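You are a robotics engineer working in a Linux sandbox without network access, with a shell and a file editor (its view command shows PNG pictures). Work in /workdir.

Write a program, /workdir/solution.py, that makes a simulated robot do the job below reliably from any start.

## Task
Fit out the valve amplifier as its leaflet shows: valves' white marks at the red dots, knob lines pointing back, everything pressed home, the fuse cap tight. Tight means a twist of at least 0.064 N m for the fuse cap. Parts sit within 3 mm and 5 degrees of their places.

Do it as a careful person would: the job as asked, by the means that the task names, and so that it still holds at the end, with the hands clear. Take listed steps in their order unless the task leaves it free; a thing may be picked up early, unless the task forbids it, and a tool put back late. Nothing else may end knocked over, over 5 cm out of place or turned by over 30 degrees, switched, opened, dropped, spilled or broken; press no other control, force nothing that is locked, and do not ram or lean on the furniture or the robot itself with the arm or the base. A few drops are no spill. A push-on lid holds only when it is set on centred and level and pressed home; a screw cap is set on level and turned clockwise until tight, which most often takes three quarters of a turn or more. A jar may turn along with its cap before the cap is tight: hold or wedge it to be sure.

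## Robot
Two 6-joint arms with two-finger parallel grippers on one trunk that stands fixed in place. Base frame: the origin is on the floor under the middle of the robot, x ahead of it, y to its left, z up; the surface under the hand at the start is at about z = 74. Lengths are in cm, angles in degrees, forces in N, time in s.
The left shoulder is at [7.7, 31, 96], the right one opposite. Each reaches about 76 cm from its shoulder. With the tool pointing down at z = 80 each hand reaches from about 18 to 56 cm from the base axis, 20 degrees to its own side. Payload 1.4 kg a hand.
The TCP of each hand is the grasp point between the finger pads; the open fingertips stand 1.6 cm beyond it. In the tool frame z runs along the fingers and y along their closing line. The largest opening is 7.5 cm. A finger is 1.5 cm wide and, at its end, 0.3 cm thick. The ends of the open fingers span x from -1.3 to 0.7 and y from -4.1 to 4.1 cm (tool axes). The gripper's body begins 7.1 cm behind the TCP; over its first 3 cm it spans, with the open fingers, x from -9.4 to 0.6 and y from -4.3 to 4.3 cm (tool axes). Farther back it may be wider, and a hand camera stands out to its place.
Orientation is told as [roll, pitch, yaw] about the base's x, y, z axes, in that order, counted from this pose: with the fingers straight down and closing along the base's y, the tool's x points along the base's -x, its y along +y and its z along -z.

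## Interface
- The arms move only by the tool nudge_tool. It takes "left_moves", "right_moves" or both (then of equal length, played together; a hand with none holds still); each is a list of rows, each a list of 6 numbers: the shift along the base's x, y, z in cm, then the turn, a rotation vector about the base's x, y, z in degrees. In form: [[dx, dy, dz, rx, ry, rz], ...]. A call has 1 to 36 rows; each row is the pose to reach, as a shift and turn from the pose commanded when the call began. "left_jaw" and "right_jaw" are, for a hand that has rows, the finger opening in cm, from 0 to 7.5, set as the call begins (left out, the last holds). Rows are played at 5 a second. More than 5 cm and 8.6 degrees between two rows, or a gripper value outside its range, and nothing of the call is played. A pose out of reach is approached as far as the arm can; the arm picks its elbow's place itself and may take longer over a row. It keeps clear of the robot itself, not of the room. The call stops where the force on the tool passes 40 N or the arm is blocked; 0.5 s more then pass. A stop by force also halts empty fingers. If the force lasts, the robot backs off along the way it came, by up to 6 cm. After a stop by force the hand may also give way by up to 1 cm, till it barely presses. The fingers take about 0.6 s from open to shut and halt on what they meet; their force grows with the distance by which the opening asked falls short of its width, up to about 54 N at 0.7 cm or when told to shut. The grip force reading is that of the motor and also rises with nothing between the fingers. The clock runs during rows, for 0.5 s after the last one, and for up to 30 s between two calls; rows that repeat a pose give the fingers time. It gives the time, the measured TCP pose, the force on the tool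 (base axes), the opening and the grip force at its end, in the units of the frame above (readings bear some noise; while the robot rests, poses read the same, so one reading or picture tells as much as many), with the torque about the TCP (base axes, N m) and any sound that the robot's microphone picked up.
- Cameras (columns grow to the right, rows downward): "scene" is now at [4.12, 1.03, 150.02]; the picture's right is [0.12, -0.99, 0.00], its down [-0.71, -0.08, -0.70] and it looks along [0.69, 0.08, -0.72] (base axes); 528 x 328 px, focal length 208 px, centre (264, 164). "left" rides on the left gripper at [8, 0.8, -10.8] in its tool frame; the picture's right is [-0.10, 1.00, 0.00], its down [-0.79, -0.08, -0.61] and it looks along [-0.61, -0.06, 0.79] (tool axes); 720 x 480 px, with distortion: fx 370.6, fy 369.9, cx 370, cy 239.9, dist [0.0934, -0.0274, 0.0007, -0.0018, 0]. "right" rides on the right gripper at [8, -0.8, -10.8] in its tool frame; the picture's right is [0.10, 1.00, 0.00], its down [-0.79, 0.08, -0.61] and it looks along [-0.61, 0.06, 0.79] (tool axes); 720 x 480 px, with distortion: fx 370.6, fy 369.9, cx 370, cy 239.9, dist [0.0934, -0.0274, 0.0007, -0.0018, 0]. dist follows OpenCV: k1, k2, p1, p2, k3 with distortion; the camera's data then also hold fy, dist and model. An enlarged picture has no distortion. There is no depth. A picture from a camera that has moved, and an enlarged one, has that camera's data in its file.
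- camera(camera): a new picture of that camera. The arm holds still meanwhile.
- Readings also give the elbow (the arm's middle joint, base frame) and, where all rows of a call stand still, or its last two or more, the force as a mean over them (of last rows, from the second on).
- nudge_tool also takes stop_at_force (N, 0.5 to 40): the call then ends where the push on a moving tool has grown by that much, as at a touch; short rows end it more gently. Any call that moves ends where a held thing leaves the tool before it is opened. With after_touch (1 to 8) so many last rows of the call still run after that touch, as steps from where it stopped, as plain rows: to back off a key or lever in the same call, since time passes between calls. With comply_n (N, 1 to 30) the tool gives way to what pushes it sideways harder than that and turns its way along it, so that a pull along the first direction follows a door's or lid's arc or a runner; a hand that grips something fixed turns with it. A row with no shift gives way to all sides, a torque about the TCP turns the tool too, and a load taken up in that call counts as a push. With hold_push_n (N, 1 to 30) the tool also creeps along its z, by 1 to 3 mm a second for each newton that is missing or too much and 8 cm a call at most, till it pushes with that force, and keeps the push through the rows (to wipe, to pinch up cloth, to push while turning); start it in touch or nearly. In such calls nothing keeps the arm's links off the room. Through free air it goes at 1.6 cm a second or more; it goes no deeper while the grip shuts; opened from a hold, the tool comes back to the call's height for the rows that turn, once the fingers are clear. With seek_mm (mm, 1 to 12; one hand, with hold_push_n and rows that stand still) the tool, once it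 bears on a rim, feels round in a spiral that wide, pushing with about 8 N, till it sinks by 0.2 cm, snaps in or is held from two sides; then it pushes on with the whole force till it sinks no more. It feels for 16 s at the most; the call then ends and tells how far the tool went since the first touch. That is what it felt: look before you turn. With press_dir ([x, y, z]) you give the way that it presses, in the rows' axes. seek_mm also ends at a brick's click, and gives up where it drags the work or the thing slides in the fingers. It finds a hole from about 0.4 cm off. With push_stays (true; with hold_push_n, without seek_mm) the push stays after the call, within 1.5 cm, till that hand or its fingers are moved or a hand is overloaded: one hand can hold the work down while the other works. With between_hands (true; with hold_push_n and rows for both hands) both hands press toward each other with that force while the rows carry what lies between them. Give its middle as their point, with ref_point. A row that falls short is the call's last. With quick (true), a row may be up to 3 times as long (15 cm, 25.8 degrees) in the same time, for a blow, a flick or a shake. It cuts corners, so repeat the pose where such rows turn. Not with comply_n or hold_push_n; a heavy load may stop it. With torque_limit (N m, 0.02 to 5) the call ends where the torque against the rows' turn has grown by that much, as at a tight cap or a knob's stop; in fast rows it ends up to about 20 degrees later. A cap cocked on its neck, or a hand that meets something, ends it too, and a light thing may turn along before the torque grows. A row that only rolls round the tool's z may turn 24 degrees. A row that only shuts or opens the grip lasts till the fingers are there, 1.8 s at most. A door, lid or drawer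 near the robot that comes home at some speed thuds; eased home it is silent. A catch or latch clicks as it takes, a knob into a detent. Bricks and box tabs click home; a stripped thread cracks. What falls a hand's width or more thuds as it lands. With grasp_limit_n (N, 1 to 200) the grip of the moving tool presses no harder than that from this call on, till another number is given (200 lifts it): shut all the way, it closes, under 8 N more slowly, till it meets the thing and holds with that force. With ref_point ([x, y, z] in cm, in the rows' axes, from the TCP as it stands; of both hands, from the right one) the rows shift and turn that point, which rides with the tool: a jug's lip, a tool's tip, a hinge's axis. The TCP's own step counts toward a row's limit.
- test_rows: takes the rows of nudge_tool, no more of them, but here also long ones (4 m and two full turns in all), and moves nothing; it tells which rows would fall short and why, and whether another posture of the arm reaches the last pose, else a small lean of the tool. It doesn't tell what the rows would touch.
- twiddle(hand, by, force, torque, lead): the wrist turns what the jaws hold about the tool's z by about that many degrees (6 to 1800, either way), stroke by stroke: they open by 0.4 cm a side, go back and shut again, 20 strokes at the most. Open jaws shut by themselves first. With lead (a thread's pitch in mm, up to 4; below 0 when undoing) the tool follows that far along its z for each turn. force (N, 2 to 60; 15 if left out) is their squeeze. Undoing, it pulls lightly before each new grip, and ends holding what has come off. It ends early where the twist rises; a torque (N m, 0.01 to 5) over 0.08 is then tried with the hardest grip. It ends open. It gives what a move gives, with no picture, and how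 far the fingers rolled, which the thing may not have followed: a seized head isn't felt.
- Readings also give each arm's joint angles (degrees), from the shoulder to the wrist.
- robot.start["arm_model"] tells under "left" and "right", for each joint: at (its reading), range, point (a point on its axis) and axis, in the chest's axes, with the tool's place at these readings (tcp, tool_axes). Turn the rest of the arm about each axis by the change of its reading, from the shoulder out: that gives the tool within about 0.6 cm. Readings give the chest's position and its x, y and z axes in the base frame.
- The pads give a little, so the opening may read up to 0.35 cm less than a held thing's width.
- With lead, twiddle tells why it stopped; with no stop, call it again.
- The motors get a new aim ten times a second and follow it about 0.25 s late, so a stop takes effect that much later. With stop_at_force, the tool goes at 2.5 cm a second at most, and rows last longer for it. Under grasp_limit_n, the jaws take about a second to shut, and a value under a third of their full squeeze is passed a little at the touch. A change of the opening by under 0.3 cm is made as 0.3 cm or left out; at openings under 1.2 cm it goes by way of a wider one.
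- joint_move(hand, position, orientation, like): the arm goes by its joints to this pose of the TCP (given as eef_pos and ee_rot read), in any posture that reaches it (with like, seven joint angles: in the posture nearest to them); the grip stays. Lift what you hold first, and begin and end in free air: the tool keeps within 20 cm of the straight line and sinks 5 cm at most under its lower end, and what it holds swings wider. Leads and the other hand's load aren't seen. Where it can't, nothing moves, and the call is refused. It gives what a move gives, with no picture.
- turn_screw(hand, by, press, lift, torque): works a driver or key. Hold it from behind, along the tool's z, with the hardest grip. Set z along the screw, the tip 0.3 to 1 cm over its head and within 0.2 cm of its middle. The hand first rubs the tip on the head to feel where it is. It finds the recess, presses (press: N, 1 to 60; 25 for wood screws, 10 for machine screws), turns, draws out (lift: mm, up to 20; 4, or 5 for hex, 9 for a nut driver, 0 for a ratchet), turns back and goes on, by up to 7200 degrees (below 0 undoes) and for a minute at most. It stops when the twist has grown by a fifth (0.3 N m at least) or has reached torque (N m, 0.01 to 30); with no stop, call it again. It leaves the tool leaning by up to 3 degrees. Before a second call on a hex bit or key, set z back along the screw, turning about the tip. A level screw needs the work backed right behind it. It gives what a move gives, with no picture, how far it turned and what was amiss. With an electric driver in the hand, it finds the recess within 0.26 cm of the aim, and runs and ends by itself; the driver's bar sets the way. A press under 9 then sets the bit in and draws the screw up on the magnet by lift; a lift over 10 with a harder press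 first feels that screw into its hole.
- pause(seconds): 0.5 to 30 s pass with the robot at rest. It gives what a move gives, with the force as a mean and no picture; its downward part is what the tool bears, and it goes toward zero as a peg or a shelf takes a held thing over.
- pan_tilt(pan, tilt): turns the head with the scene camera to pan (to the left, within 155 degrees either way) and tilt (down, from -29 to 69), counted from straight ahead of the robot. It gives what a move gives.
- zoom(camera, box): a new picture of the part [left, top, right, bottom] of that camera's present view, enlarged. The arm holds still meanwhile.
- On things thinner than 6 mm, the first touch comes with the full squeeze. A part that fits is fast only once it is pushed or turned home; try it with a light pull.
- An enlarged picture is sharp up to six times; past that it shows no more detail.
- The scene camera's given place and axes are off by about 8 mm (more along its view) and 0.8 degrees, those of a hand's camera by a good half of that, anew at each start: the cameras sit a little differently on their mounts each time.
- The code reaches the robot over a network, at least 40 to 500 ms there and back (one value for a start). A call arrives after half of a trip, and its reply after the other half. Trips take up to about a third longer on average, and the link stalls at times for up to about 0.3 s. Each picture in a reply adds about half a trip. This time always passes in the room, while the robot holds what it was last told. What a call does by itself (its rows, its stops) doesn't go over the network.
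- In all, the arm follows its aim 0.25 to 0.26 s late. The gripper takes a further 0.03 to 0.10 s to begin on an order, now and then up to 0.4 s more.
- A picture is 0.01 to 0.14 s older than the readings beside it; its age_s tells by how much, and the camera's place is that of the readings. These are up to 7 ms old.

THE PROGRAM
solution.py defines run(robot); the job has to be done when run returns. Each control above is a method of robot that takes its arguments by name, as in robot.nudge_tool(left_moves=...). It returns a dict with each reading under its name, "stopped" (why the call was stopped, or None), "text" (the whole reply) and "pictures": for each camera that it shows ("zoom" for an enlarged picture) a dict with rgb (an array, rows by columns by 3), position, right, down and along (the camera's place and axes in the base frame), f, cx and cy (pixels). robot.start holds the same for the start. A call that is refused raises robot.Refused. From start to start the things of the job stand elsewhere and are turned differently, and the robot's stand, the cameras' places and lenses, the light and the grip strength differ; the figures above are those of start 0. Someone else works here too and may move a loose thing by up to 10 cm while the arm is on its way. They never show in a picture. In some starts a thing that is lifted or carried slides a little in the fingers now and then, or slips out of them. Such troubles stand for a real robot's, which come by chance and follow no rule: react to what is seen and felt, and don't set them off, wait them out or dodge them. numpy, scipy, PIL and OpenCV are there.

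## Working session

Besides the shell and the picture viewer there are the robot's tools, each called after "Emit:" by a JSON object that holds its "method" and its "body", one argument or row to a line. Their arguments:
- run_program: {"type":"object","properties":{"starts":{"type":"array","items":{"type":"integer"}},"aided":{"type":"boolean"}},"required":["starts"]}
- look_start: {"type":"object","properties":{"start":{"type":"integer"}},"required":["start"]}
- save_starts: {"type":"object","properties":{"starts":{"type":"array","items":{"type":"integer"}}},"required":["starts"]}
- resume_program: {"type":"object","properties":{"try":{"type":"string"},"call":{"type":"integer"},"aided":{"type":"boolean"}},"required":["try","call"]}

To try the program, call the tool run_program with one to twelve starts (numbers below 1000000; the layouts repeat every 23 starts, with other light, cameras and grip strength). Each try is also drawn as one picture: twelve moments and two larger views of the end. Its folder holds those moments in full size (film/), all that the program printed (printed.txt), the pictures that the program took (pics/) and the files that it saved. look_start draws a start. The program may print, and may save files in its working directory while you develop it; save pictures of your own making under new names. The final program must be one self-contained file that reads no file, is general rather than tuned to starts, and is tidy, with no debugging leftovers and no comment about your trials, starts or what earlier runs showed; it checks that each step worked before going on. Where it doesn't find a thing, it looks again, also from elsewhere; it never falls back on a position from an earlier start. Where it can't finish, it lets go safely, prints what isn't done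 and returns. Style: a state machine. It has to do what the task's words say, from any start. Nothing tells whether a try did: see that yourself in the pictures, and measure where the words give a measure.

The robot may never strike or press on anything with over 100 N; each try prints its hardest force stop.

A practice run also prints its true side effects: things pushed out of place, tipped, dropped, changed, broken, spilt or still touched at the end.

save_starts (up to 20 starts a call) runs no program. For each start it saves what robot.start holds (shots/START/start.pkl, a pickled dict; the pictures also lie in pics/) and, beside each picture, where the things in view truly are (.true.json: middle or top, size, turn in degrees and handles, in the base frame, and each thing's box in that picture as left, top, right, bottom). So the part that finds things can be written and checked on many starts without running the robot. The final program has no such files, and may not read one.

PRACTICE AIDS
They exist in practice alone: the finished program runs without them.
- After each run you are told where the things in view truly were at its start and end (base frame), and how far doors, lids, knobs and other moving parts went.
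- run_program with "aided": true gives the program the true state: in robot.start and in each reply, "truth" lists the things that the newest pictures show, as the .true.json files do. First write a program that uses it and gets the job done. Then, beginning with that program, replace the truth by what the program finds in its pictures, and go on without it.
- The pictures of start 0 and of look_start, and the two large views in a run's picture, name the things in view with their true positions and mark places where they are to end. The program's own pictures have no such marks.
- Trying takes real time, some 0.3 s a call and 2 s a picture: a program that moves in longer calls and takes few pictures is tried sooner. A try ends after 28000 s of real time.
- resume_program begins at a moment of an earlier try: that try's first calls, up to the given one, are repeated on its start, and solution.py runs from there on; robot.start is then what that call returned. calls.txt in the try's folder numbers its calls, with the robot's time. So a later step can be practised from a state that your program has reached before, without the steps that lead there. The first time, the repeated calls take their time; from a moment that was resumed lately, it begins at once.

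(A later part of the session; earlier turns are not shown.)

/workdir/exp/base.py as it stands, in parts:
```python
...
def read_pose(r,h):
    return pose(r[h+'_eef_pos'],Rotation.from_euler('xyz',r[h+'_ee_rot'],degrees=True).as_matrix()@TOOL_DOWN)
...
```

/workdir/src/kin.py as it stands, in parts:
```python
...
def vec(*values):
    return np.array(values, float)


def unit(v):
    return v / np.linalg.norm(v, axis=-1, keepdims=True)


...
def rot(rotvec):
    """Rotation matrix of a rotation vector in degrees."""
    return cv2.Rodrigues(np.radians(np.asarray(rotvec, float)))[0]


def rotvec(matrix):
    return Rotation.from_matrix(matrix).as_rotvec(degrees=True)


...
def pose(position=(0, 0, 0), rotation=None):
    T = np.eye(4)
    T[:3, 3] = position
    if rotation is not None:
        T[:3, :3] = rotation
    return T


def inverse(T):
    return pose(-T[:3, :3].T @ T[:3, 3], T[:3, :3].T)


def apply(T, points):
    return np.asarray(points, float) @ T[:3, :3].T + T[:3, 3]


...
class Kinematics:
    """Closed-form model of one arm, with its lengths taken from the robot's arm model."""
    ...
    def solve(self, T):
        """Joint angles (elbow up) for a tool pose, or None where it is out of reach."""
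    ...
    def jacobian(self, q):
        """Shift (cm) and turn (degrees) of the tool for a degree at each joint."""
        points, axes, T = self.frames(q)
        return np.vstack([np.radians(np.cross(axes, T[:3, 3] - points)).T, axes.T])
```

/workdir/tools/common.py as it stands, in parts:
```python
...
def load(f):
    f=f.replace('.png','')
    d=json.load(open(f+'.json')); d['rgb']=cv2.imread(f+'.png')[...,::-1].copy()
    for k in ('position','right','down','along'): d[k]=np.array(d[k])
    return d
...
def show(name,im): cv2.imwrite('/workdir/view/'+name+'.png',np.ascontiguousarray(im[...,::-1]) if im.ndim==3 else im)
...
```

View /workdir/view/a.png

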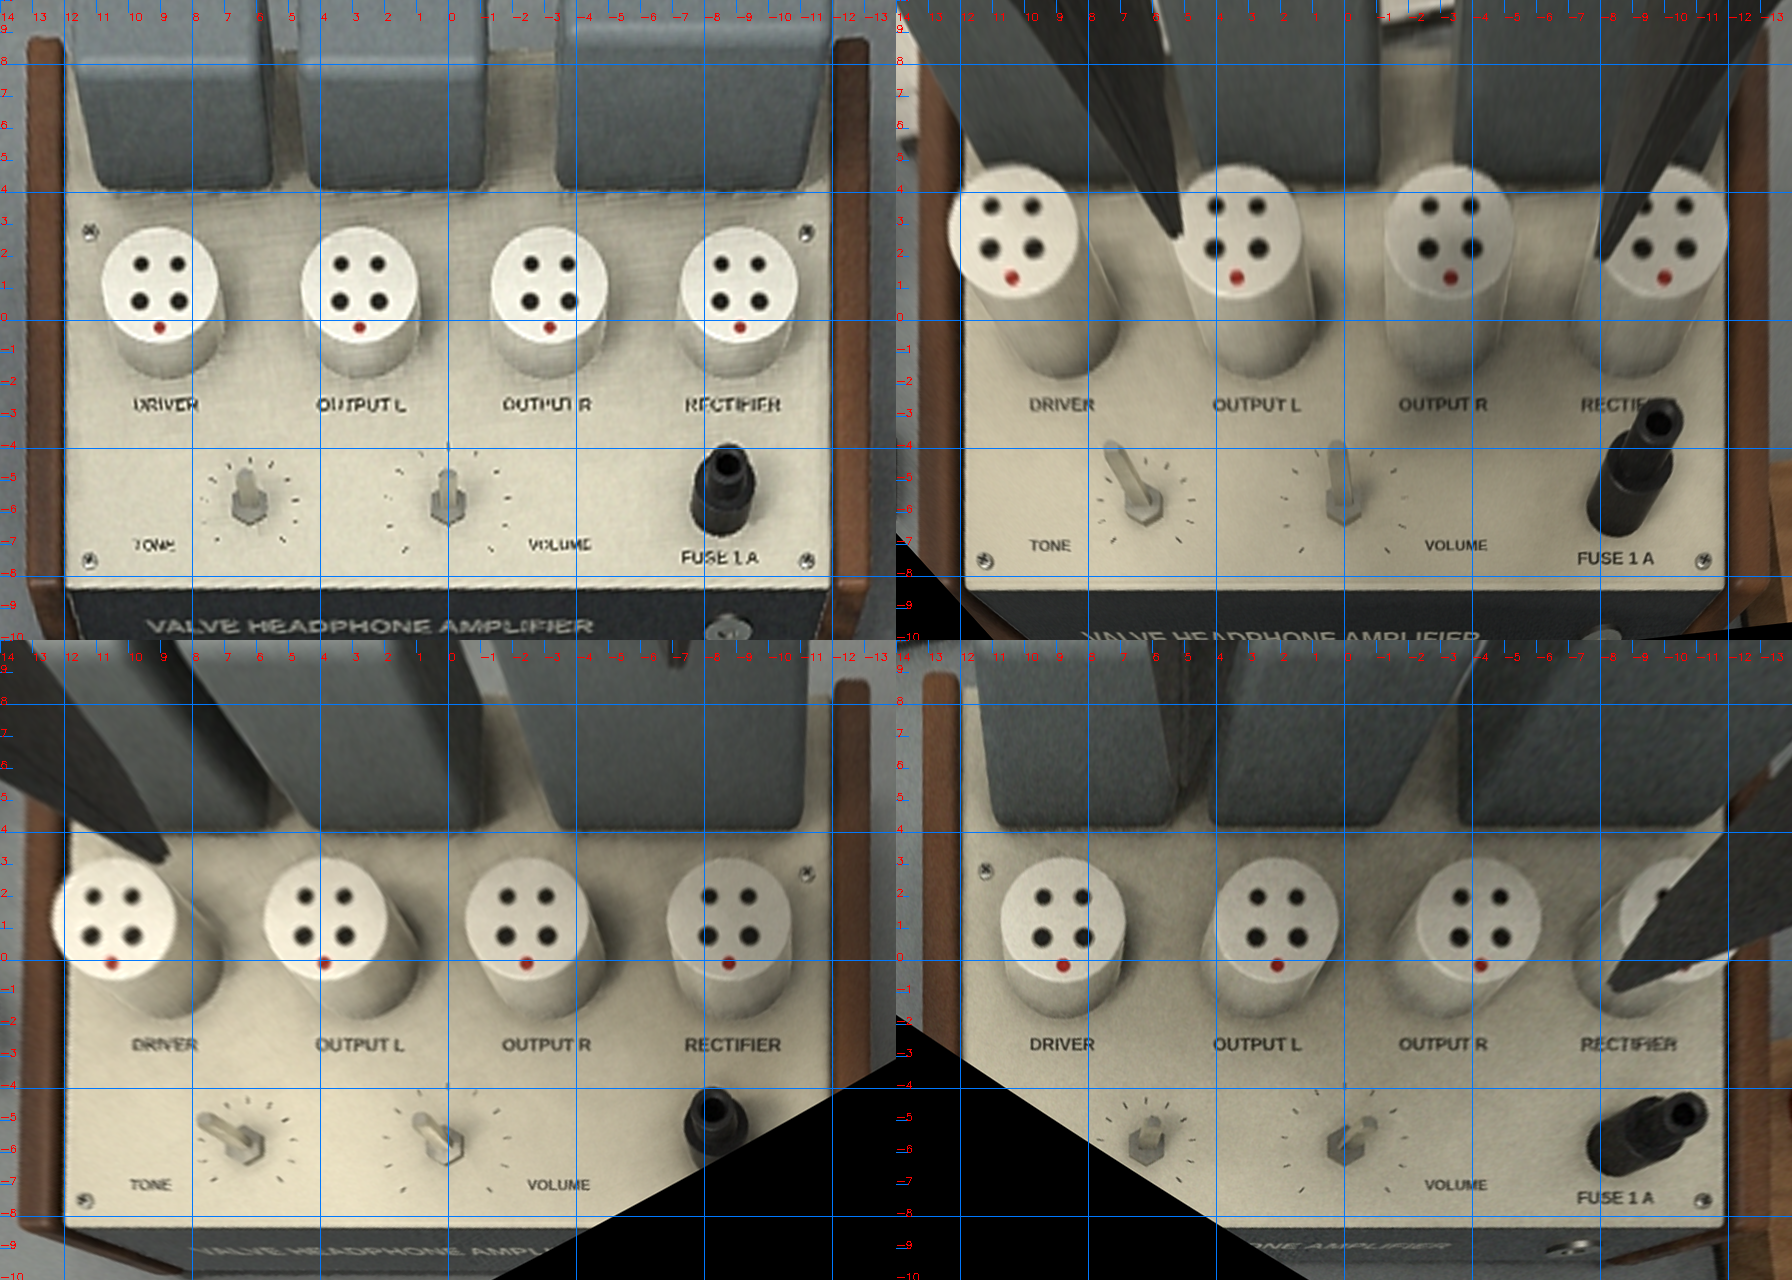

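```bash
cd /workdir; cat > src/vision.py <<'EOF'
# ------------------------------------------------------------------ solids

class Lathe:
    """A solid of revolution about z, given by (radius, height) corners from the bottom up."""

    def __init__(self, profile):
        self.r, self.z = np.array(profile, float).T
        self.radius, self.bottom, self.top = self.r.max(), self.z[0], self.z[-1]

    def radius_at(self, z):
        return np.interp(z, self.z + np.arange(len(self.z)) * 1e-6, self.r)

    def distance(self, points):
        out = np.hypot(points[..., 0], points[..., 1]) - self.radius_at(points[..., 2])
        beyond = np.maximum(self.bottom - points[..., 2], points[..., 2] - self.top)
        return np.where((out > 0) & (beyond > 0), np.hypot(out, beyond), np.maximum(out, beyond))


class Box:
    def __init__(self, low, high):
        self.middle, self.half = (vec(*high) + low) / 2, (vec(*high) - low) / 2

    def distance(self, points):
        d = np.abs(points - self.middle) - self.half
        return np.linalg.norm(np.maximum(d, 0), axis=-1) + np.minimum(d.max(axis=-1), 0)


class Gripper:
    """The hand in its tool frame, at a given opening."""
    Z = vec(-6.0, -5.2, -4.6, -3.6, -2.8, -1.6, -0.5, 1.6)
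    BACK = vec(-9.7, -9.6, -7.5, -5.6, -4.7, -3.5, -2.6, -0.8)
    THICK = vec(2.6, 2.6, 2.6, 1.9, 1.5, 1.05, 0.7, 0.3)
    FRONT = 0.55

    def __init__(self, opening):
        self.gap = opening / 2
        wide = max(5.5, self.gap + 2.6)
        self.rack = Box((-9.7, -wide, -8.5), (0.7, wide, -5.8))

    def distance(self, points):
        x, y, z = points[..., 0], np.abs(points[..., 1]) - self.gap, points[..., 2]
        finger = np.maximum.reduce([x - self.FRONT, 0.75 * (np.interp(z, self.Z, self.BACK) - x), -y,
                                    y - np.interp(z, self.Z, self.THICK), z - self.Z[-1], self.Z[0] - z])
        return np.minimum(finger, self.rack.distance(points))

    def skin(self):
        """Points on the hand's surface: the fingers first, then rack, motor and camera."""
        fingers = []
        for z in np.linspace(self.Z[-1], self.Z[0], 12):
            back, thick = np.interp(z, self.Z, self.BACK), np.interp(z, self.Z, self.THICK)
            for x in np.linspace(back, self.FRONT, 2 + int((self.FRONT - back) / 1.5)):
                fingers += [(x, side * (self.gap + t), z) for side in (-1, 1) for t in (0, thick)]
        wide = self.rack.half[1]
        body = [(x, y, z) for x in np.linspace(-9.7, 0.7, 7) for y in np.linspace(-wide, wide, 7)
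                for z in (-5.8, -8.5)]
        body += [(-4.4 + 3.2 * math.cos(a), 3.2 * math.sin(a), z) for z in (-11, -14, -17, -20)
                 for a in np.arange(0, 6.28, 0.785)]
        body += [(x, 0, -11.5) for x in (0.5, 2, 3.5, 5, 6.5)]
        body += [(8.5 + 1.7 * math.cos(a), y, -11.8 + 1.7 * math.sin(a)) for y in (-2, 0, 2)
                 for a in np.arange(0, 6.28, 1.57)]
        return np.array(fingers), np.array(body)


def hidden(points, eye, solids):
    """Which points are screened from the eye by solids, each as (shape, pose, margin)."""
    toward = eye - points
    length = np.linalg.norm(toward, axis=-1, keepdims=True)
    steps = np.r_[np.arange(0.1, 4, 0.13), np.arange(4, 30, 0.25)]
    steps = steps[steps < length.min(initial=30.0)]
    path = points[:, None] + (toward / length)[:, None] * steps[:, None]
    screened = np.zeros(len(points), bool)
    for shape, place, margin in solids:
        screened |= (shape.distance(apply(inverse(place), path)) < margin).any(axis=1)
    return screened


# ---------------------------------------------------------------- pictures

class View:
    """A picture with its lens; points are given in the camera's own frame."""

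    def __init__(self, picture):
        self.rgb = np.asarray(picture["rgb"], np.float32)
        self.size = vec(self.rgb.shape[1], self.rgb.shape[0])
        self.focal = vec(picture["f"], picture.get("fy") or picture["f"])
        self.centre = vec(picture["cx"], picture["cy"]) - 0.5
        self.dist = np.array(picture.get("dist") if picture.get("dist") is not None else [0] * 5, float)
        u, _, vt = np.linalg.svd(np.array([picture["right"], picture["down"], picture["along"]], float).T)
        self.pose = pose(picture["position"], u @ vt)

    def project(self, points):
        depth = np.maximum(points[..., 2], 0.5)
        x, y = points[..., 0] / depth, points[..., 1] / depth
        if self.dist.any():
            k1, k2, p1, p2, k3 = self.dist
            r = np.minimum(x * x + y * y, 2.0)
            gain = 1 + r * (k1 + r * (k2 + r * k3))
            x, y = (x * gain + 2 * p1 * x * y + p2 * (r + 2 * x * x),
                    y * gain + 2 * p2 * x * y + p1 * (r + 2 * y * y))
        return np.stack([x, y], axis=-1) * self.focal + self.centre

    def rays(self, pixels):
        flat = ((np.asarray(pixels, float) - self.centre) / self.focal).reshape(-1, 1, 2)
        flat = cv2.undistortPoints(flat, np.eye(3), self.dist).reshape(-1, 2)
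        return unit(np.c_[flat, np.ones(len(flat))])

    def contains(self, pixels, border=3):
        return ((pixels > border) & (pixels < self.size - 1 - border)).all(axis=-1)

    def sample(self, pixels, image=None):
        """Colours (or values of another image of this size) at the pixels."""
        image = self.rgb if image is None else image
        flat = np.asarray(pixels, np.float32).reshape(-1, 2)
        padded = np.resize(flat, (-(-len(flat) // 1024), 1024, 2))
        values = cv2.remap(image, padded, None, cv2.INTER_LINEAR, borderMode=cv2.BORDER_REPLICATE)
        return values.reshape((-1,) + image.shape[2:])[:len(flat)].reshape(pixels.shape[:-1] + image.shape[2:])


# ------------------------------------------------- fitting models to pictures

class Marks:
    """Points of a model: on edges (with their tangents) or the middles of small dark spots."""

    def __init__(self, points=(), tangents=(), spot=0.0):
        self.points = np.array(points, float).reshape(-1, 3)
        self.tangents = np.broadcast_to(np.array(tangents, float).reshape(-1, 3), self.points.shape)
        self.spot = np.broadcast_to(np.array(spot, float), len(self.points))

    def __add__(self, other):
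        return Marks(np.r_[self.points, other.points], np.r_[self.tangents, other.tangents],
                     np.r_[self.spot, other.spot])

    def __getitem__(self, keep):
        return Marks(self.points[keep], self.tangents[keep], self.spot[keep])

    def __len__(self):
        return len(self.points)

    def moved(self, T):
        return Marks(apply(T, self.points), self.tangents @ T[:3, :3].T, self.spot)


def line_marks(start, end, spacing):
    start, end = vec(*start), vec(*end)
    count = max(1, int(np.linalg.norm(end - start) / spacing))
    return Marks(start + (end - start) * (np.arange(count)[:, None] + 0.5) / count, unit(end - start))


def ring_marks(radius, height, spacing):
    angle = np.linspace(0, 2 * np.pi, max(12, int(2 * np.pi * radius / spacing)), endpoint=False)
    c, s = np.cos(angle), np.sin(angle)
    return Marks(np.c_[radius * c, radius * s, 0 * c + height], np.c_[-s, c, 0 * c])


def flank_marks(lower, upper, eye, spacing):
    """The two outline edges of the cone between two (radius, height) corners."""
    (r1, z1), (r2, z2) = lower, upper
    cosine = (r1 + (r2 - r1) / (z2 - z1) * (eye[2] - z1)) / max(math.hypot(eye[0], eye[1]), 1e-6)
    marks = Marks()
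    if abs(cosine) < 0.97:
        for side in (-1, 1):
            a = math.atan2(eye[1], eye[0]) + side * math.acos(cosine)
            c, s = math.cos(a), math.sin(a)
            marks += line_marks((r1 * c, r1 * s, z1), (r2 * c, r2 * s, z2), spacing)
    return marks


def normals_of(view, T, marks):
    """Pixels of the marks, their normals in the picture and the pixels to a cm there."""
    inside = apply(T, marks.points)
    pixels = view.project(inside)
    along = unit(view.project(apply(T, marks.points + 0.01 * marks.tangents)) - pixels + 1e-9)
    return pixels, along[:, ::-1] * (1, -1), view.focal[0] / inside[:, 2]


def find_edges(view, T, marks, reach):
    """For each mark the nearest strong edge across it: pixel, normal and weight."""
    pixels, normals, scale = normals_of(view, T, marks)
    span = max(1.5, reach * float(np.median(scale)))
    step = max(0.5, span / 12)
    half = int(span / step) + 6
    across = np.arange(-half, half + 1) * step
    aside = np.linspace(-1, 1, 5) * float(np.clip(0.04 * np.median(scale), 1.2, 4))
    grid = (pixels[:, None, None] + normals[:, None, None] * across[:, None, None]
            + (normals[:, ::-1] * (1, -1))[:, None, None] * aside[:, None])
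    profile = view.sample(grid).mean(axis=2)
    blur = max(0.9 / step, 1.0)
    slope = np.linalg.norm(ndimage.gaussian_filter1d(profile, blur, axis=1, order=1), axis=-1) * blur
    level = ndimage.gaussian_filter1d(profile.mean(axis=-1), 2 * blur, axis=1)
    strength = slope / (0.012 * level + 0.7)
    peak = (slope >= np.roll(slope, 1, 1)) & (slope > np.roll(slope, -1, 1)) & (np.abs(across) <= span)
    merit = peak * strength / (strength + 4) * np.exp(-(across / span) ** 2)
    row, best = np.arange(len(pixels)), np.clip(merit.argmax(axis=1), 1, len(across) - 2)
    a, b, c = (slope[row, best + k] for k in (-1, 0, 1))
    offset = across[best] + step * np.clip(0.5 * (a - c) / np.minimum(a - 2 * b + c, -1e-6), -1, 1)
    weight = np.clip((strength[row, best] - 1.0) / 2.5, 0, 1) * peak[row, best]
    return pixels + normals * offset[:, None], normals, weight


def find_spots(view, T, marks, reach):
    """For each mark the middle of the nearest dark spot in its level plane: pixel and weight."""
    found, weight = np.zeros((len(marks), 2)), np.zeros(len(marks))
    for size in np.unique(marks.spot):
        which = marks.spot == size
        step = size / 3
        half = int((reach + 2.5 * size) / step)
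        axis = np.arange(-half, half + 1) * step
        grid = np.stack(np.meshgrid(axis, axis, [0.0], indexing="ij"), axis=-1)[:, :, 0]
        shade = view.sample(view.project(apply(T, marks.points[which, None, None] + grid)))[..., 1]
        wide = ndimage.gaussian_filter(shade, (0, 4.5, 4.5), mode="nearest")
        dark = 1 - ndimage.gaussian_filter(shade, (0, 2, 2), mode="nearest") / (wide + 1)
        far = np.linalg.norm(grid, axis=-1)
        peak = (dark == ndimage.maximum_filter(dark, (1, 3, 3))) & (far <= reach + step)
        merit = peak * np.clip(dark, 0, 0.1) * np.exp(-(far / (reach + step)) ** 2)
        row = np.arange(which.sum())
        i, j = np.clip(np.unravel_index(merit.reshape(len(row), -1).argmax(axis=1), far.shape), 1, 2 * half - 1)
        middle = dark[row, i, j]
        point, roundness = marks.points[which] + grid[i, j], []
        for k, (a, c) in enumerate(((dark[row, i - 1, j], dark[row, i + 1, j]),
                                    (dark[row, i, j - 1], dark[row, i, j + 1]))):
            curve = np.minimum(a - 2 * middle + c, -1e-6)
            point[:, k] += step * np.clip(0.5 * (a - c) / curve, -1, 1)
            roundness.append(-curve)
        found[which] = view.project(apply(T, point))
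        weight[which] = (np.clip((middle - 0.015) / 0.03, 0, 1) * peak[row, i, j]
                         * (np.minimum(*roundness) > 0.15 * np.maximum(*roundness)))
    return found, weight


class Fit:
    """A model's pose in the camera's frame, the share of its marks that were met, and its covariance."""

    def __init__(self, T, support, count, covariance):
        self.T, self.support, self.count, self.covariance = T, support, count, covariance


def nudged(T, step):
    return T @ pose(step[:3], rot(step[3:]))


def own_step(T, start):
    """The step, in the model's own axes, that leads from start to T."""
    d = inverse(start) @ T
    return np.r_[d[:3, 3], rotvec(d[:3, :3])]


def pixel_slopes(view, T, points):
    base = view.project(apply(T, points))
    return base, np.stack([(view.project(apply(nudged(T, e * 0.01), points)) - base) / 0.01 for e in np.eye(6)], -1)


def visible_marks(view, T, marks):
    inside = apply(T, marks.points)
    return marks[view.contains(view.project(inside)) & (inside[:, 2] > 2)]


def refine(views, marks_for, T, prior, spread, reaches):
    """Move the model onto the pictures' edges and spots, searching ever less far."""
    stiffness = np.linalg.inv(spread) if np.ndim(spread) == 2 else np.diag(1.0 / np.square(spread))
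    support, total, normal = 0.0, 0, stiffness
    for reach in reaches:
        marks, pairs, total = marks_for(T), [], 0
        for view in views:
            seen = visible_marks(view, T, marks)
            edges, spots = seen[seen.spot == 0], seen[seen.spot > 0]
            total += len(edges) + 4 * len(spots)
            if len(edges):
                pairs.append((view, edges.points) + find_edges(view, T, edges, reach) + (1.0,))
            if len(spots):
                found, weight = find_spots(view, T, spots, reach)
                pairs += [(view, spots.points, found, np.tile(n, (len(spots), 1)), weight, 2.0) for n in np.eye(2)]
        if total < 8:
            return Fit(T, 0.0, total, np.linalg.inv(stiffness))
        for _ in range(3):
            normal, pull, support = stiffness.copy(), -stiffness @ own_step(T, prior), 0.0
            for view, points, found, normals, weight, worth in pairs:
                pixels, slopes = pixel_slopes(view, T, points)
                miss = ((found - pixels) * normals).sum(axis=1)
                J = np.einsum("nk,nkp->np", normals, slopes)
                noise = np.maximum(0.35 * reach * view.focal[0] / apply(T, points)[:, 2], 0.6)
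                agree = weight / (1 + (miss / noise) ** 2) ** 2
                w = worth * agree / noise ** 2 / 2
                normal += J.T @ (J * w[:, None])
                pull += J.T @ (w * miss)
                support += worth * (np.minimum(2 * weight, 1) * (np.abs(miss) < 1.5 * noise)).sum()
            T = nudged(T, np.linalg.solve(normal, pull))
    return Fit(T, support / total, total, np.linalg.inv(normal))


def evidence_maps(view, blur):
    """Blurred maps of edge direction (three tensor parts) and of small dark spots."""
    smooth = cv2.GaussianBlur(view.rgb, (0, 0), max(0.8, blur / 4))
    gain = max(0.9, blur / 4) / (0.012 * smooth.mean(axis=2) + 0.7) / 8
    gx, gy = (cv2.Sobel(smooth, cv2.CV_32F, *order) * gain[..., None] for order in ((1, 0), (0, 1)))
    tensor = np.stack([(gx * gx).sum(2), (gx * gy).sum(2), (gy * gy).sum(2)], axis=-1)
    tensor /= (tensor[..., 0] + tensor[..., 2] + 9)[..., None]
    green = cv2.GaussianBlur(view.rgb[..., 1], (0, 0), 0.7)
    size = 2 * int(2.5 * blur) + 3
    ground = cv2.morphologyEx(green, cv2.MORPH_CLOSE, np.ones((size, size), np.uint8))
    dark = np.clip(4 * (1 - green / (ground + 1)) - 0.4, 0, 1) * (ground > 0.7 * np.percentile(green, 80))
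    dark = cv2.dilate(dark.astype(np.float32), np.ones((int(blur) | 1,) * 2, np.uint8))
    return cv2.GaussianBlur(np.dstack([tensor, dark]).astype(np.float32), (0, 0), 0.7 * blur)


def search(view, marks, T, shifts, variants, grain, keep):
    """The best few poses among the variants of T, each shifted by each of the shifts (model axes)."""
    marks = visible_marks(view, T, marks)
    if len(marks) < 6:
        return [T]
    marks = marks[(marks.spot > 0) | (np.arange(len(marks)) % (1 + len(marks) // 220) == 0)]
    maps = evidence_maps(view, max(1.0, grain * view.focal[0] / np.median(apply(T, marks.points)[:, 2])))
    scores = []
    for variant in variants:
        base, slopes = pixel_slopes(view, variant, marks.points)
        nx, ny = normals_of(view, variant, marks)[1].T
        pixels = base + np.einsum("nkp,sp->snk", slopes[..., :3], shifts)
        m = view.sample(pixels, maps)
        edge = m[..., 0] * (nx * nx - 0.5 * ny * ny) + 3 * m[..., 1] * nx * ny + m[..., 2] * (ny * ny - 0.5 * nx * nx)
        scores.append((np.where(marks.spot > 0, 3 * m[..., 3], edge) * view.contains(pixels)).sum(axis=1))
    scores = np.array(scores)
    best, score, chosen = scores.argmax(axis=0), scores.max(axis=0), []
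    for _ in range(keep):
        k = int(score.argmax())
        chosen.append(variants[best[k]] @ pose(shifts[k]))
        score[np.linalg.norm(shifts - shifts[k], axis=1) < 3 * grain] = -np.inf
    return chosen


def disc(radius, step, first=(1, 0, 0), second=(0, 1, 0)):
    """A grid of shifts over a disc in the plane of two directions."""
    axis = np.arange(-int(radius / step), int(radius / step) + 1) * step
    a, b = (g.ravel() for g in np.meshgrid(axis, axis))
    return (np.outer(a, first) + np.outer(b, second))[np.hypot(a, b) <= radius]
EOF
cat > tools/shape.py <<'EOF'
import sys; sys.path.insert(0,'/workdir/tools')
from common import *
exec(open('/workdir/src/vision.py').read())
def draw(view,T,marks,crop=None,scale=1,gamma=0.7,size=None):
    uv=view.project(apply(T,marks.points))
    im=(255*(view.rgb/255)**gamma).astype(np.uint8)
    x0=y0=0
    if crop is not None and len(uv):
        lo=np.maximum(uv.min(0)-crop,0).astype(int); hi=(uv.max(0)+crop).astype(int); x0,y0=lo
        im=im[y0:hi[1],x0:hi[0]]
    if im.size==0: return np.zeros((10,10,3),np.uint8)
    if size: scale=min(size[0]/im.shape[1],size[1]/im.shape[0])
    im=cv2.resize(im,None,fx=scale,fy=scale,interpolation=cv2.INTER_CUBIC)
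    for (u,v),s in zip(uv,marks.spot):
        cv2.circle(im,(int(((u-x0+.5)*scale-.5)*16),int(((v-y0+.5)*scale-.5)*16)),14,(0,255,0) if s==0 else (255,0,255),-1,cv2.LINE_AA,4)
    return im
def tile(ims,cols):
    h=max(i.shape[0] for i in ims); w=max(i.shape[1] for i in ims); rows=(len(ims)+cols-1)//cols
    M=np.zeros((rows*h,cols*w,3),np.uint8)
    for k,i in enumerate(ims): M[k//cols*h:k//cols*h+i.shape[0],k%cols*w:k%cols*w+i.shape[1]]=i
    return M
def shape_fit(obs,fn,g0,sig,reaches=(.3,.2,.1,.06,.04,.03,.03),free_pose=None,ties=None):
    """obs: list of (view,T object-in-camera); fn(g,eye,frozen)->Marks. Shape parameters g; optionally each pose free with sigma."""
    g0=np.array(g0,float); g=g0.copy(); Ts=[T for _,T in obs]; T0=list(Ts); n=len(g)
    for reach in reaches:
        H=np.zeros((n+6*len(obs),)*2); b=np.zeros(len(H)); H[:n,:n]=np.diag(1/np.array(sig,float)**2); b[:n]=-H[:n,:n]@(g-g0); stats=[]
        for k,(v,_) in enumerate(obs):
            T=Ts[k]; eye=inverse(T)[:3,3]; sl=np.s_[n+6*k:n+6*k+6]
            s=np.array(free_pose if free_pose is not None else [1e-5]*6); H[sl,sl]+=np.diag(1/s**2); b[sl]-=own_step(T,T0[k])/s**2
            m,vis=fn(g,eye,T,k)
            vis=vis&v.contains(v.project(apply(T,m.points)))
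            if vis.sum()<3: stats.append(0); continue
            mm=m[vis]; found,nrm,w=find_edges(v,T,mm,reach)
            px,slopes=pixel_slopes(v,T,mm.points); miss=((found-px)*nrm).sum(1)
            J=np.zeros((len(mm),len(H))); J[:,sl]=np.einsum('nk,nkp->np',nrm,slopes)
            for i in range(n):
                gg=g.copy(); gg[i]+=1e-4; m2,_=fn(gg,eye,T,None)
                if len(m2)==len(m): J[:,i]=((v.project(apply(T,m2.points[vis]))-px)*nrm).sum(1)/1e-4
            noise=np.maximum(.35*reach*v.focal[0]/apply(T,mm.points)[:,2],.6); w=w/(1+(miss/noise)**2)**2/noise**2
            H+=J.T@(J*w[:,None]); b+=J.T@(w*miss); stats.append(round(float((np.abs(miss)<1.5*noise).mean()),2))
        d=np.linalg.solve(H,b); g+=d[:n]; Ts=[nudged(T,d[n+6*k:n+6*k+6]) for k,T in enumerate(Ts)]
    return g,np.sqrt(np.diag(np.linalg.inv(H)))[:n],Ts,stats
EOF
cat > /tmp/t.py <<'EOF'
import sys; sys.path.insert(0,'/workdir/tools')
from shape import *
G,Ts=pickle.load(open('/workdir/exp/ba_views.pkl','rb'))
obs=[(View(p),inverse(T)) for ps,T in zip(G[:7],Ts) for p in ps]
def run(name,fn,g0,sig,**k):
    g,sd,_,st=shape_fit(obs,fn,g0,sig,**k); print(name,g,sd,st); return g
def holder(g,eye,T,k):
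    x,y,r1,z1,r2,z2,r3=g; e=eye-[x,y,0]
    m=ring_marks(r1,-1.7,.1)+ring_marks(r1,z1,.1)+ring_marks(r2,z2,.1)+ring_marks(r3,z2,.1)+flank_marks((r1,-1.7),(r1,z1),e,.1)+flank_marks((r2,z1),(r2,z2),e,.1)
    vis=None if k is None else ~hidden(m.points,e,[(Lathe([(r1,-1.7),(r1,z1),(r2,z1),(r2,z2)]),np.eye(4),-.02)])
    return m.moved(pose([x,y,0])),vis
g=run('holder',holder,[-5.85,-8.5,.91,-.55,.61,.4,.38],[.3]*7)
ims=[]
for v,T in obs:
    m,vis=holder(g,inverse(T)[:3,3],T,0); m=visible_marks(v,T,m[vis])
    if len(m)>60: ims.append(draw(v,T,m[::2],10,size=(300,300),gamma=.5))
def lines(g,eye,T,k):
    m=line_marks((g[0],-11,g[4]),(g[0],11,g[4]),.5)+line_marks((-8,g[1],g[5]),(3,g[1],g[5]),.5)+line_marks((-8,g[2],g[5]),(3,g[2],g[5]),.5)+line_marks((g[3],6,-1.7),(g[3],10.5,-1.7),.5)+line_marks((g[3],-.6,-1.7),(g[3],3.8,-1.7),.5)+line_marks((g[3],-10.5,-1.7),(g[3],-4,-1.7),.5)
    return m,np.ones(len(m),bool)
run('lines',lines,[-8.45,12,-12,4,-1.7,-1.7],[.3]*6)
def sock(g,eye,T,k):
    m=Marks()
    for y in (8.8,2.7,-3.1,-8.9):
        r=ring_marks(g[0],g[1],.2); m+=r.moved(pose([g[2],y,0]))
    return m,np.ones(len(m),bool)
run('sock',sock,[1.78,0,0],[.2]*3,reaches=(.1,.06,.04,.03))
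def shaft(g,eye,T,k):
    m=Marks()
    for y in (6.2,0):
        m+=(ring_marks(g[0],g[1],.05)+flank_marks((g[0],-1.2),(g[0],-.4),eye-[g[2],y,0],.06)).moved(pose([g[2],y,0]))
    return m,np.ones(len(m),bool)
g=run('shaft',shaft,[.29,-.1,-5.84],[.02,.3,.01],reaches=(.15,.1,.06,.04,.03))
for v,T in obs:
    m,vis=shaft(g,inverse(T)[:3,3],T,0); m=visible_marks(v,T,m[np.abs(m.points[:,1])<1])
    if len(m)>30 and v.focal[0]>500: ims.append(draw(v,T,m[::2],40,size=(300,300),gamma=1.5))
show('a',tile(ims,5))
EOF
python3 /tmp/t.py
```

```text
holder [-5.842 -8.495  0.937 -0.405  0.625  0.433  0.334] [0.002 0.001 0.002 0.006 0.001 0.004 0.003] [0.84, 1.0, 0, 0.86, 0.93, 0.8, 1.0, 0, 0.94, 0, 0, 0.76, 0, 0.84]
lines [ -8.31   11.924 -11.898   4.032  -1.833  -1.739] [0.002 0.008 0.005 0.004 0.004 0.008] [0.82, 0.67, 0.93, 0, 0.86, 0.77, 0.73, 1.0, 0.72, 0.75, 1.0, 0.67, 0.93, 0.8]
sock [ 1.768 -0.04  -0.05 ] [0.001 0.002 0.002] [0.82, 0.52, 0.57, 0.5, 0.68, 0.88, 0.73, 0.2, 0.82, 0.41, 0.24, 0.87, 0.31, 0.93]
shaft [ 0.295 -0.211 -5.837] [0.001 0.004 0.001] [0.77, 0, 0.48, 0, 0.82, 0.62, 0.76, 0.78, 0.8, 0, 0.71, 0.48, 0.65, 0.69]
```

View /workdir/view/a.png

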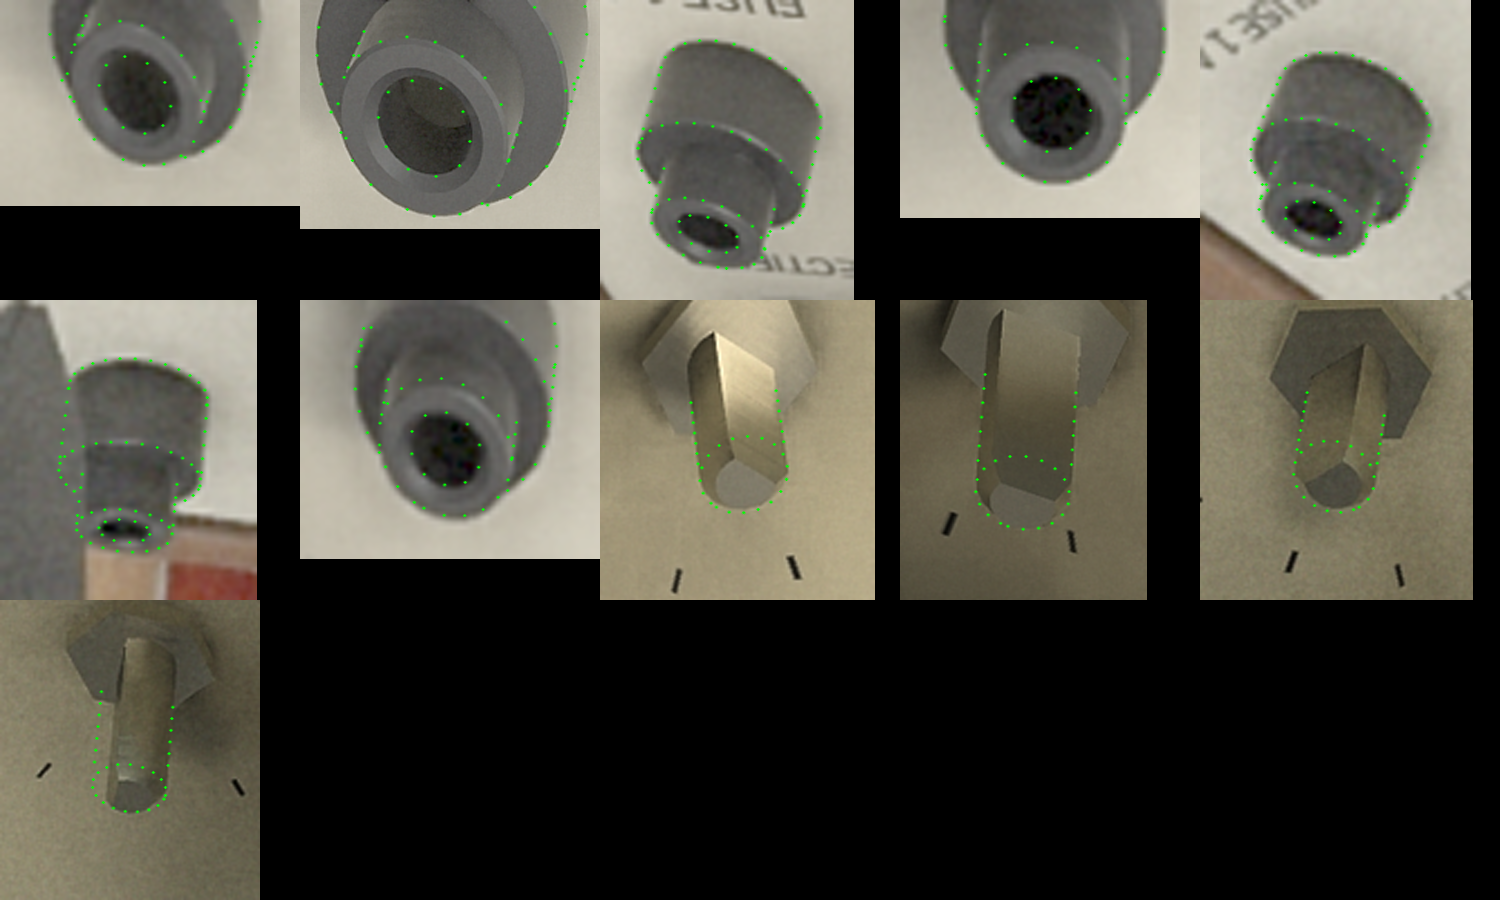

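```bash
cd /workdir
cat > /tmp/t.py <<'EOF'
import sys; sys.path.insert(0,'/workdir/tools')
from common import *
exec(open('/workdir/exp/base.py').read())
m=pickle.load(open('/workdir/shots/0/start.pkl','rb'))['arm_model']
for h in ('right','left'):
  k=Kinematics(m[h],np.array([0,0,96.])); D=[];Tq=[]
  for run in ('004','005','006'):
    for l in pickle.load(open(f'/workdir/runs/{run}_start0/log.pkl','rb')):
        if l['h']!=h: continue
        r=l['r']; q=k.solve(read_pose(r,h)); qc=k.solve(l['cmd'])
        if q is None or qc is None: continue
        J=k.jacobian(q); F=np.array(r.get(h+'_mean force') or r[h+'_wrist_force'])
        tau=np.degrees(J[:3].T@F)/100+J[3:].T@np.array(r[h+'_torque'])
        D.append(q-qc); Tq.append(tau)
  D=np.array(D);Tq=np.array(Tq)
  for j in range(6):
    A=np.c_[np.radians(D[:,j]),np.ones(len(D))]; c=np.linalg.lstsq(A,Tq[:,j],rcond=None)[0]
    print(h,j+1,c,np.corrcoef(D[:,j],Tq[:,j])[0,1].round(2),np.percentile(D[:,j],[5,25,75,95]),np.percentile(Tq[:,j],[5,95]))
EOF
python3 /tmp/t.py
```

```text
right 1 [30.33 -0.02] 0.38 [-0.29 -0.15  0.15  0.23] [-0.47  0.36]
right 2 [-28.67   0.22] -0.62 [-0.86 -0.43  0.81  0.95] [-0.57  1.01]
right 3 [91.74 -0.  ] 0.72 [-0.63 -0.3   0.45  0.88] [-1.24  1.7 ]
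right 4 [-82.93  -0.04] -0.6 [-0.65 -0.36  0.26  0.5 ] [-1.11  1.41]
right 5 [-7.66 -0.04] -0.25 [-0.47 -0.37 -0.21  0.13] [-0.15  0.14]
right 6 [6.48 0.01] 0.41 [-0.52 -0.35  0.01  0.22] [-0.11  0.11]
left 1 [18.15 -0.07] 0.38 [-0.34 -0.2   0.18  0.29] [-0.24  0.25]
left 2 [-27.46   0.06] -0.92 [-1.09 -0.71  0.57  0.83] [-0.37  0.69]
left 3 [70.85 -0.01] 0.64 [-0.51 -0.29  0.43  1.01] [-1.39  1.45]
left 4 [41.08  0.05] 0.39 [-0.63 -0.4   0.49  0.66] [-1.13  1.18]
left 5 [4.53 0.05] 0.2 [-0.29 -0.18  0.19  0.39] [-0.1   0.17]
left 6 [ 2.21 -0.01] 0.34 [-0.44 -0.29  0.34  0.75] [-0.07  0.07]
```

```bash
cd /workdir; cat > /tmp/t.py <<'EOF'
import sys; sys.path.insert(0,'/workdir/tools')
from common import *
exec(open('/workdir/exp/base.py').read())
m=pickle.load(open('/workdir/shots/0/start.pkl','rb'))['arm_model']
for h in ('right','left'):
 for mode in ('pos','six','damp'):
  k=Kinematics(m[h],np.array([0,0,96.])); A=[];B=[]
  for run in ('004','005','006'):
    for l in pickle.load(open(f'/workdir/runs/{run}_start0/log.pkl','rb')):
        if l['h']!=h: continue
        r=l['r']; q=k.solve(read_pose(r,h)); qc=k.solve(l['cmd'])
        if q is None or qc is None: continue
        J=k.jacobian(q); J[:3]=np.degrees(J[:3])/100; F=np.array(r.get(h+'_mean force') or r[h+'_wrist_force'])
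        P=np.linalg.pinv(J[:3].T) if mode=='pos' else np.linalg.inv(J.T)[:3] if mode=='six' else (np.linalg.inv(J@J.T+0.003*np.eye(6))@J)[:3]
        A.append(P*np.radians(q-qc)); B.append(F)
  A=np.vstack(A);B=np.concatenate(B); c=np.linalg.lstsq(A,B,rcond=None)[0]
  print(h,mode,c,(A@c-B).std(),B.std())
EOF
python3 /tmp/t.py
```

```text
right pos [ 42.82  30.64 161.1  -12.15 -30.78 -66.42] 1.5776743736257295 2.315289862794793
right six [33.2  35.24  7.5   8.08 55.36 -5.96] 1.395050078345938 2.315289862794793
right damp [35.43 50.92 23.89 11.25 57.96 -6.88] 1.2061351846496067 2.315289862794793
left pos [ 41.54  11.35 142.21  66.62  49.77 -96.62] 1.303098724341316 2.1601584561220397
left six [ 27.83  53.59   0.83 -24.08  83.14 -13.45] 0.9992829534973899 2.1601584561220397
left damp [ 28.44  56.61  12.45 -24.44  88.44 -13.96] 1.0488716069914739 2.1601584561220397
```

```bash
cd /workdir; cat > /tmp/t.py <<'EOF'
import sys; sys.path.insert(0,'/workdir/tools')
from shape import *
exec(open('/workdir/exp/base.py').read())
ims=[]
for s in [0,1,2,3,10,23]:
    st=pickle.load(open(f'/workdir/shots/{s}/start.pkl','rb'))
    for h in ('left','right'):
        v=View(st['pictures'][h]); M=inverse(read_pose(st,h))@v.pose
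        if s<2: print(s,h,M[:3].ravel())
        G=Gripper(st[h+'_opening']); m=Marks()
        for sd in (-1,1):
            for i in range(len(G.Z)-1):
                a,b=i,i+1
                m+=line_marks((G.BACK[a],sd*G.gap,G.Z[a]),(G.BACK[b],sd*G.gap,G.Z[b]),.2)+line_marks((G.FRONT,sd*(G.gap+G.THICK[a]),G.Z[a]),(G.FRONT,sd*(G.gap+G.THICK[b]),G.Z[b]),.2)+line_marks((G.FRONT,sd*G.gap,G.Z[a]),(G.FRONT,sd*G.gap,G.Z[b]),.2)
        if s in(0,1,23): ims.append(draw(v,inverse(M),m[m.points[:,2]>-2.5],25,scale=2.0,gamma=.5))
show('a',tile(ims,2))
EOF
python3 /tmp/t.py
```

```text
0 left [ -0.1   -0.79  -0.61   7.83   1.    -0.08  -0.06   0.77  -0.    -0.61   0.79 -10.73]
0 right [  0.1   -0.79  -0.61   8.01   1.     0.08   0.06  -0.86  -0.    -0.61   0.79 -10.89]
1 left [ -0.1   -0.79  -0.61   8.05   1.    -0.08  -0.06   0.64   0.    -0.61   0.79 -10.7 ]
1 right [  0.1   -0.79  -0.61   8.01   1.     0.08   0.06  -0.74   0.    -0.61   0.79 -10.91]
```

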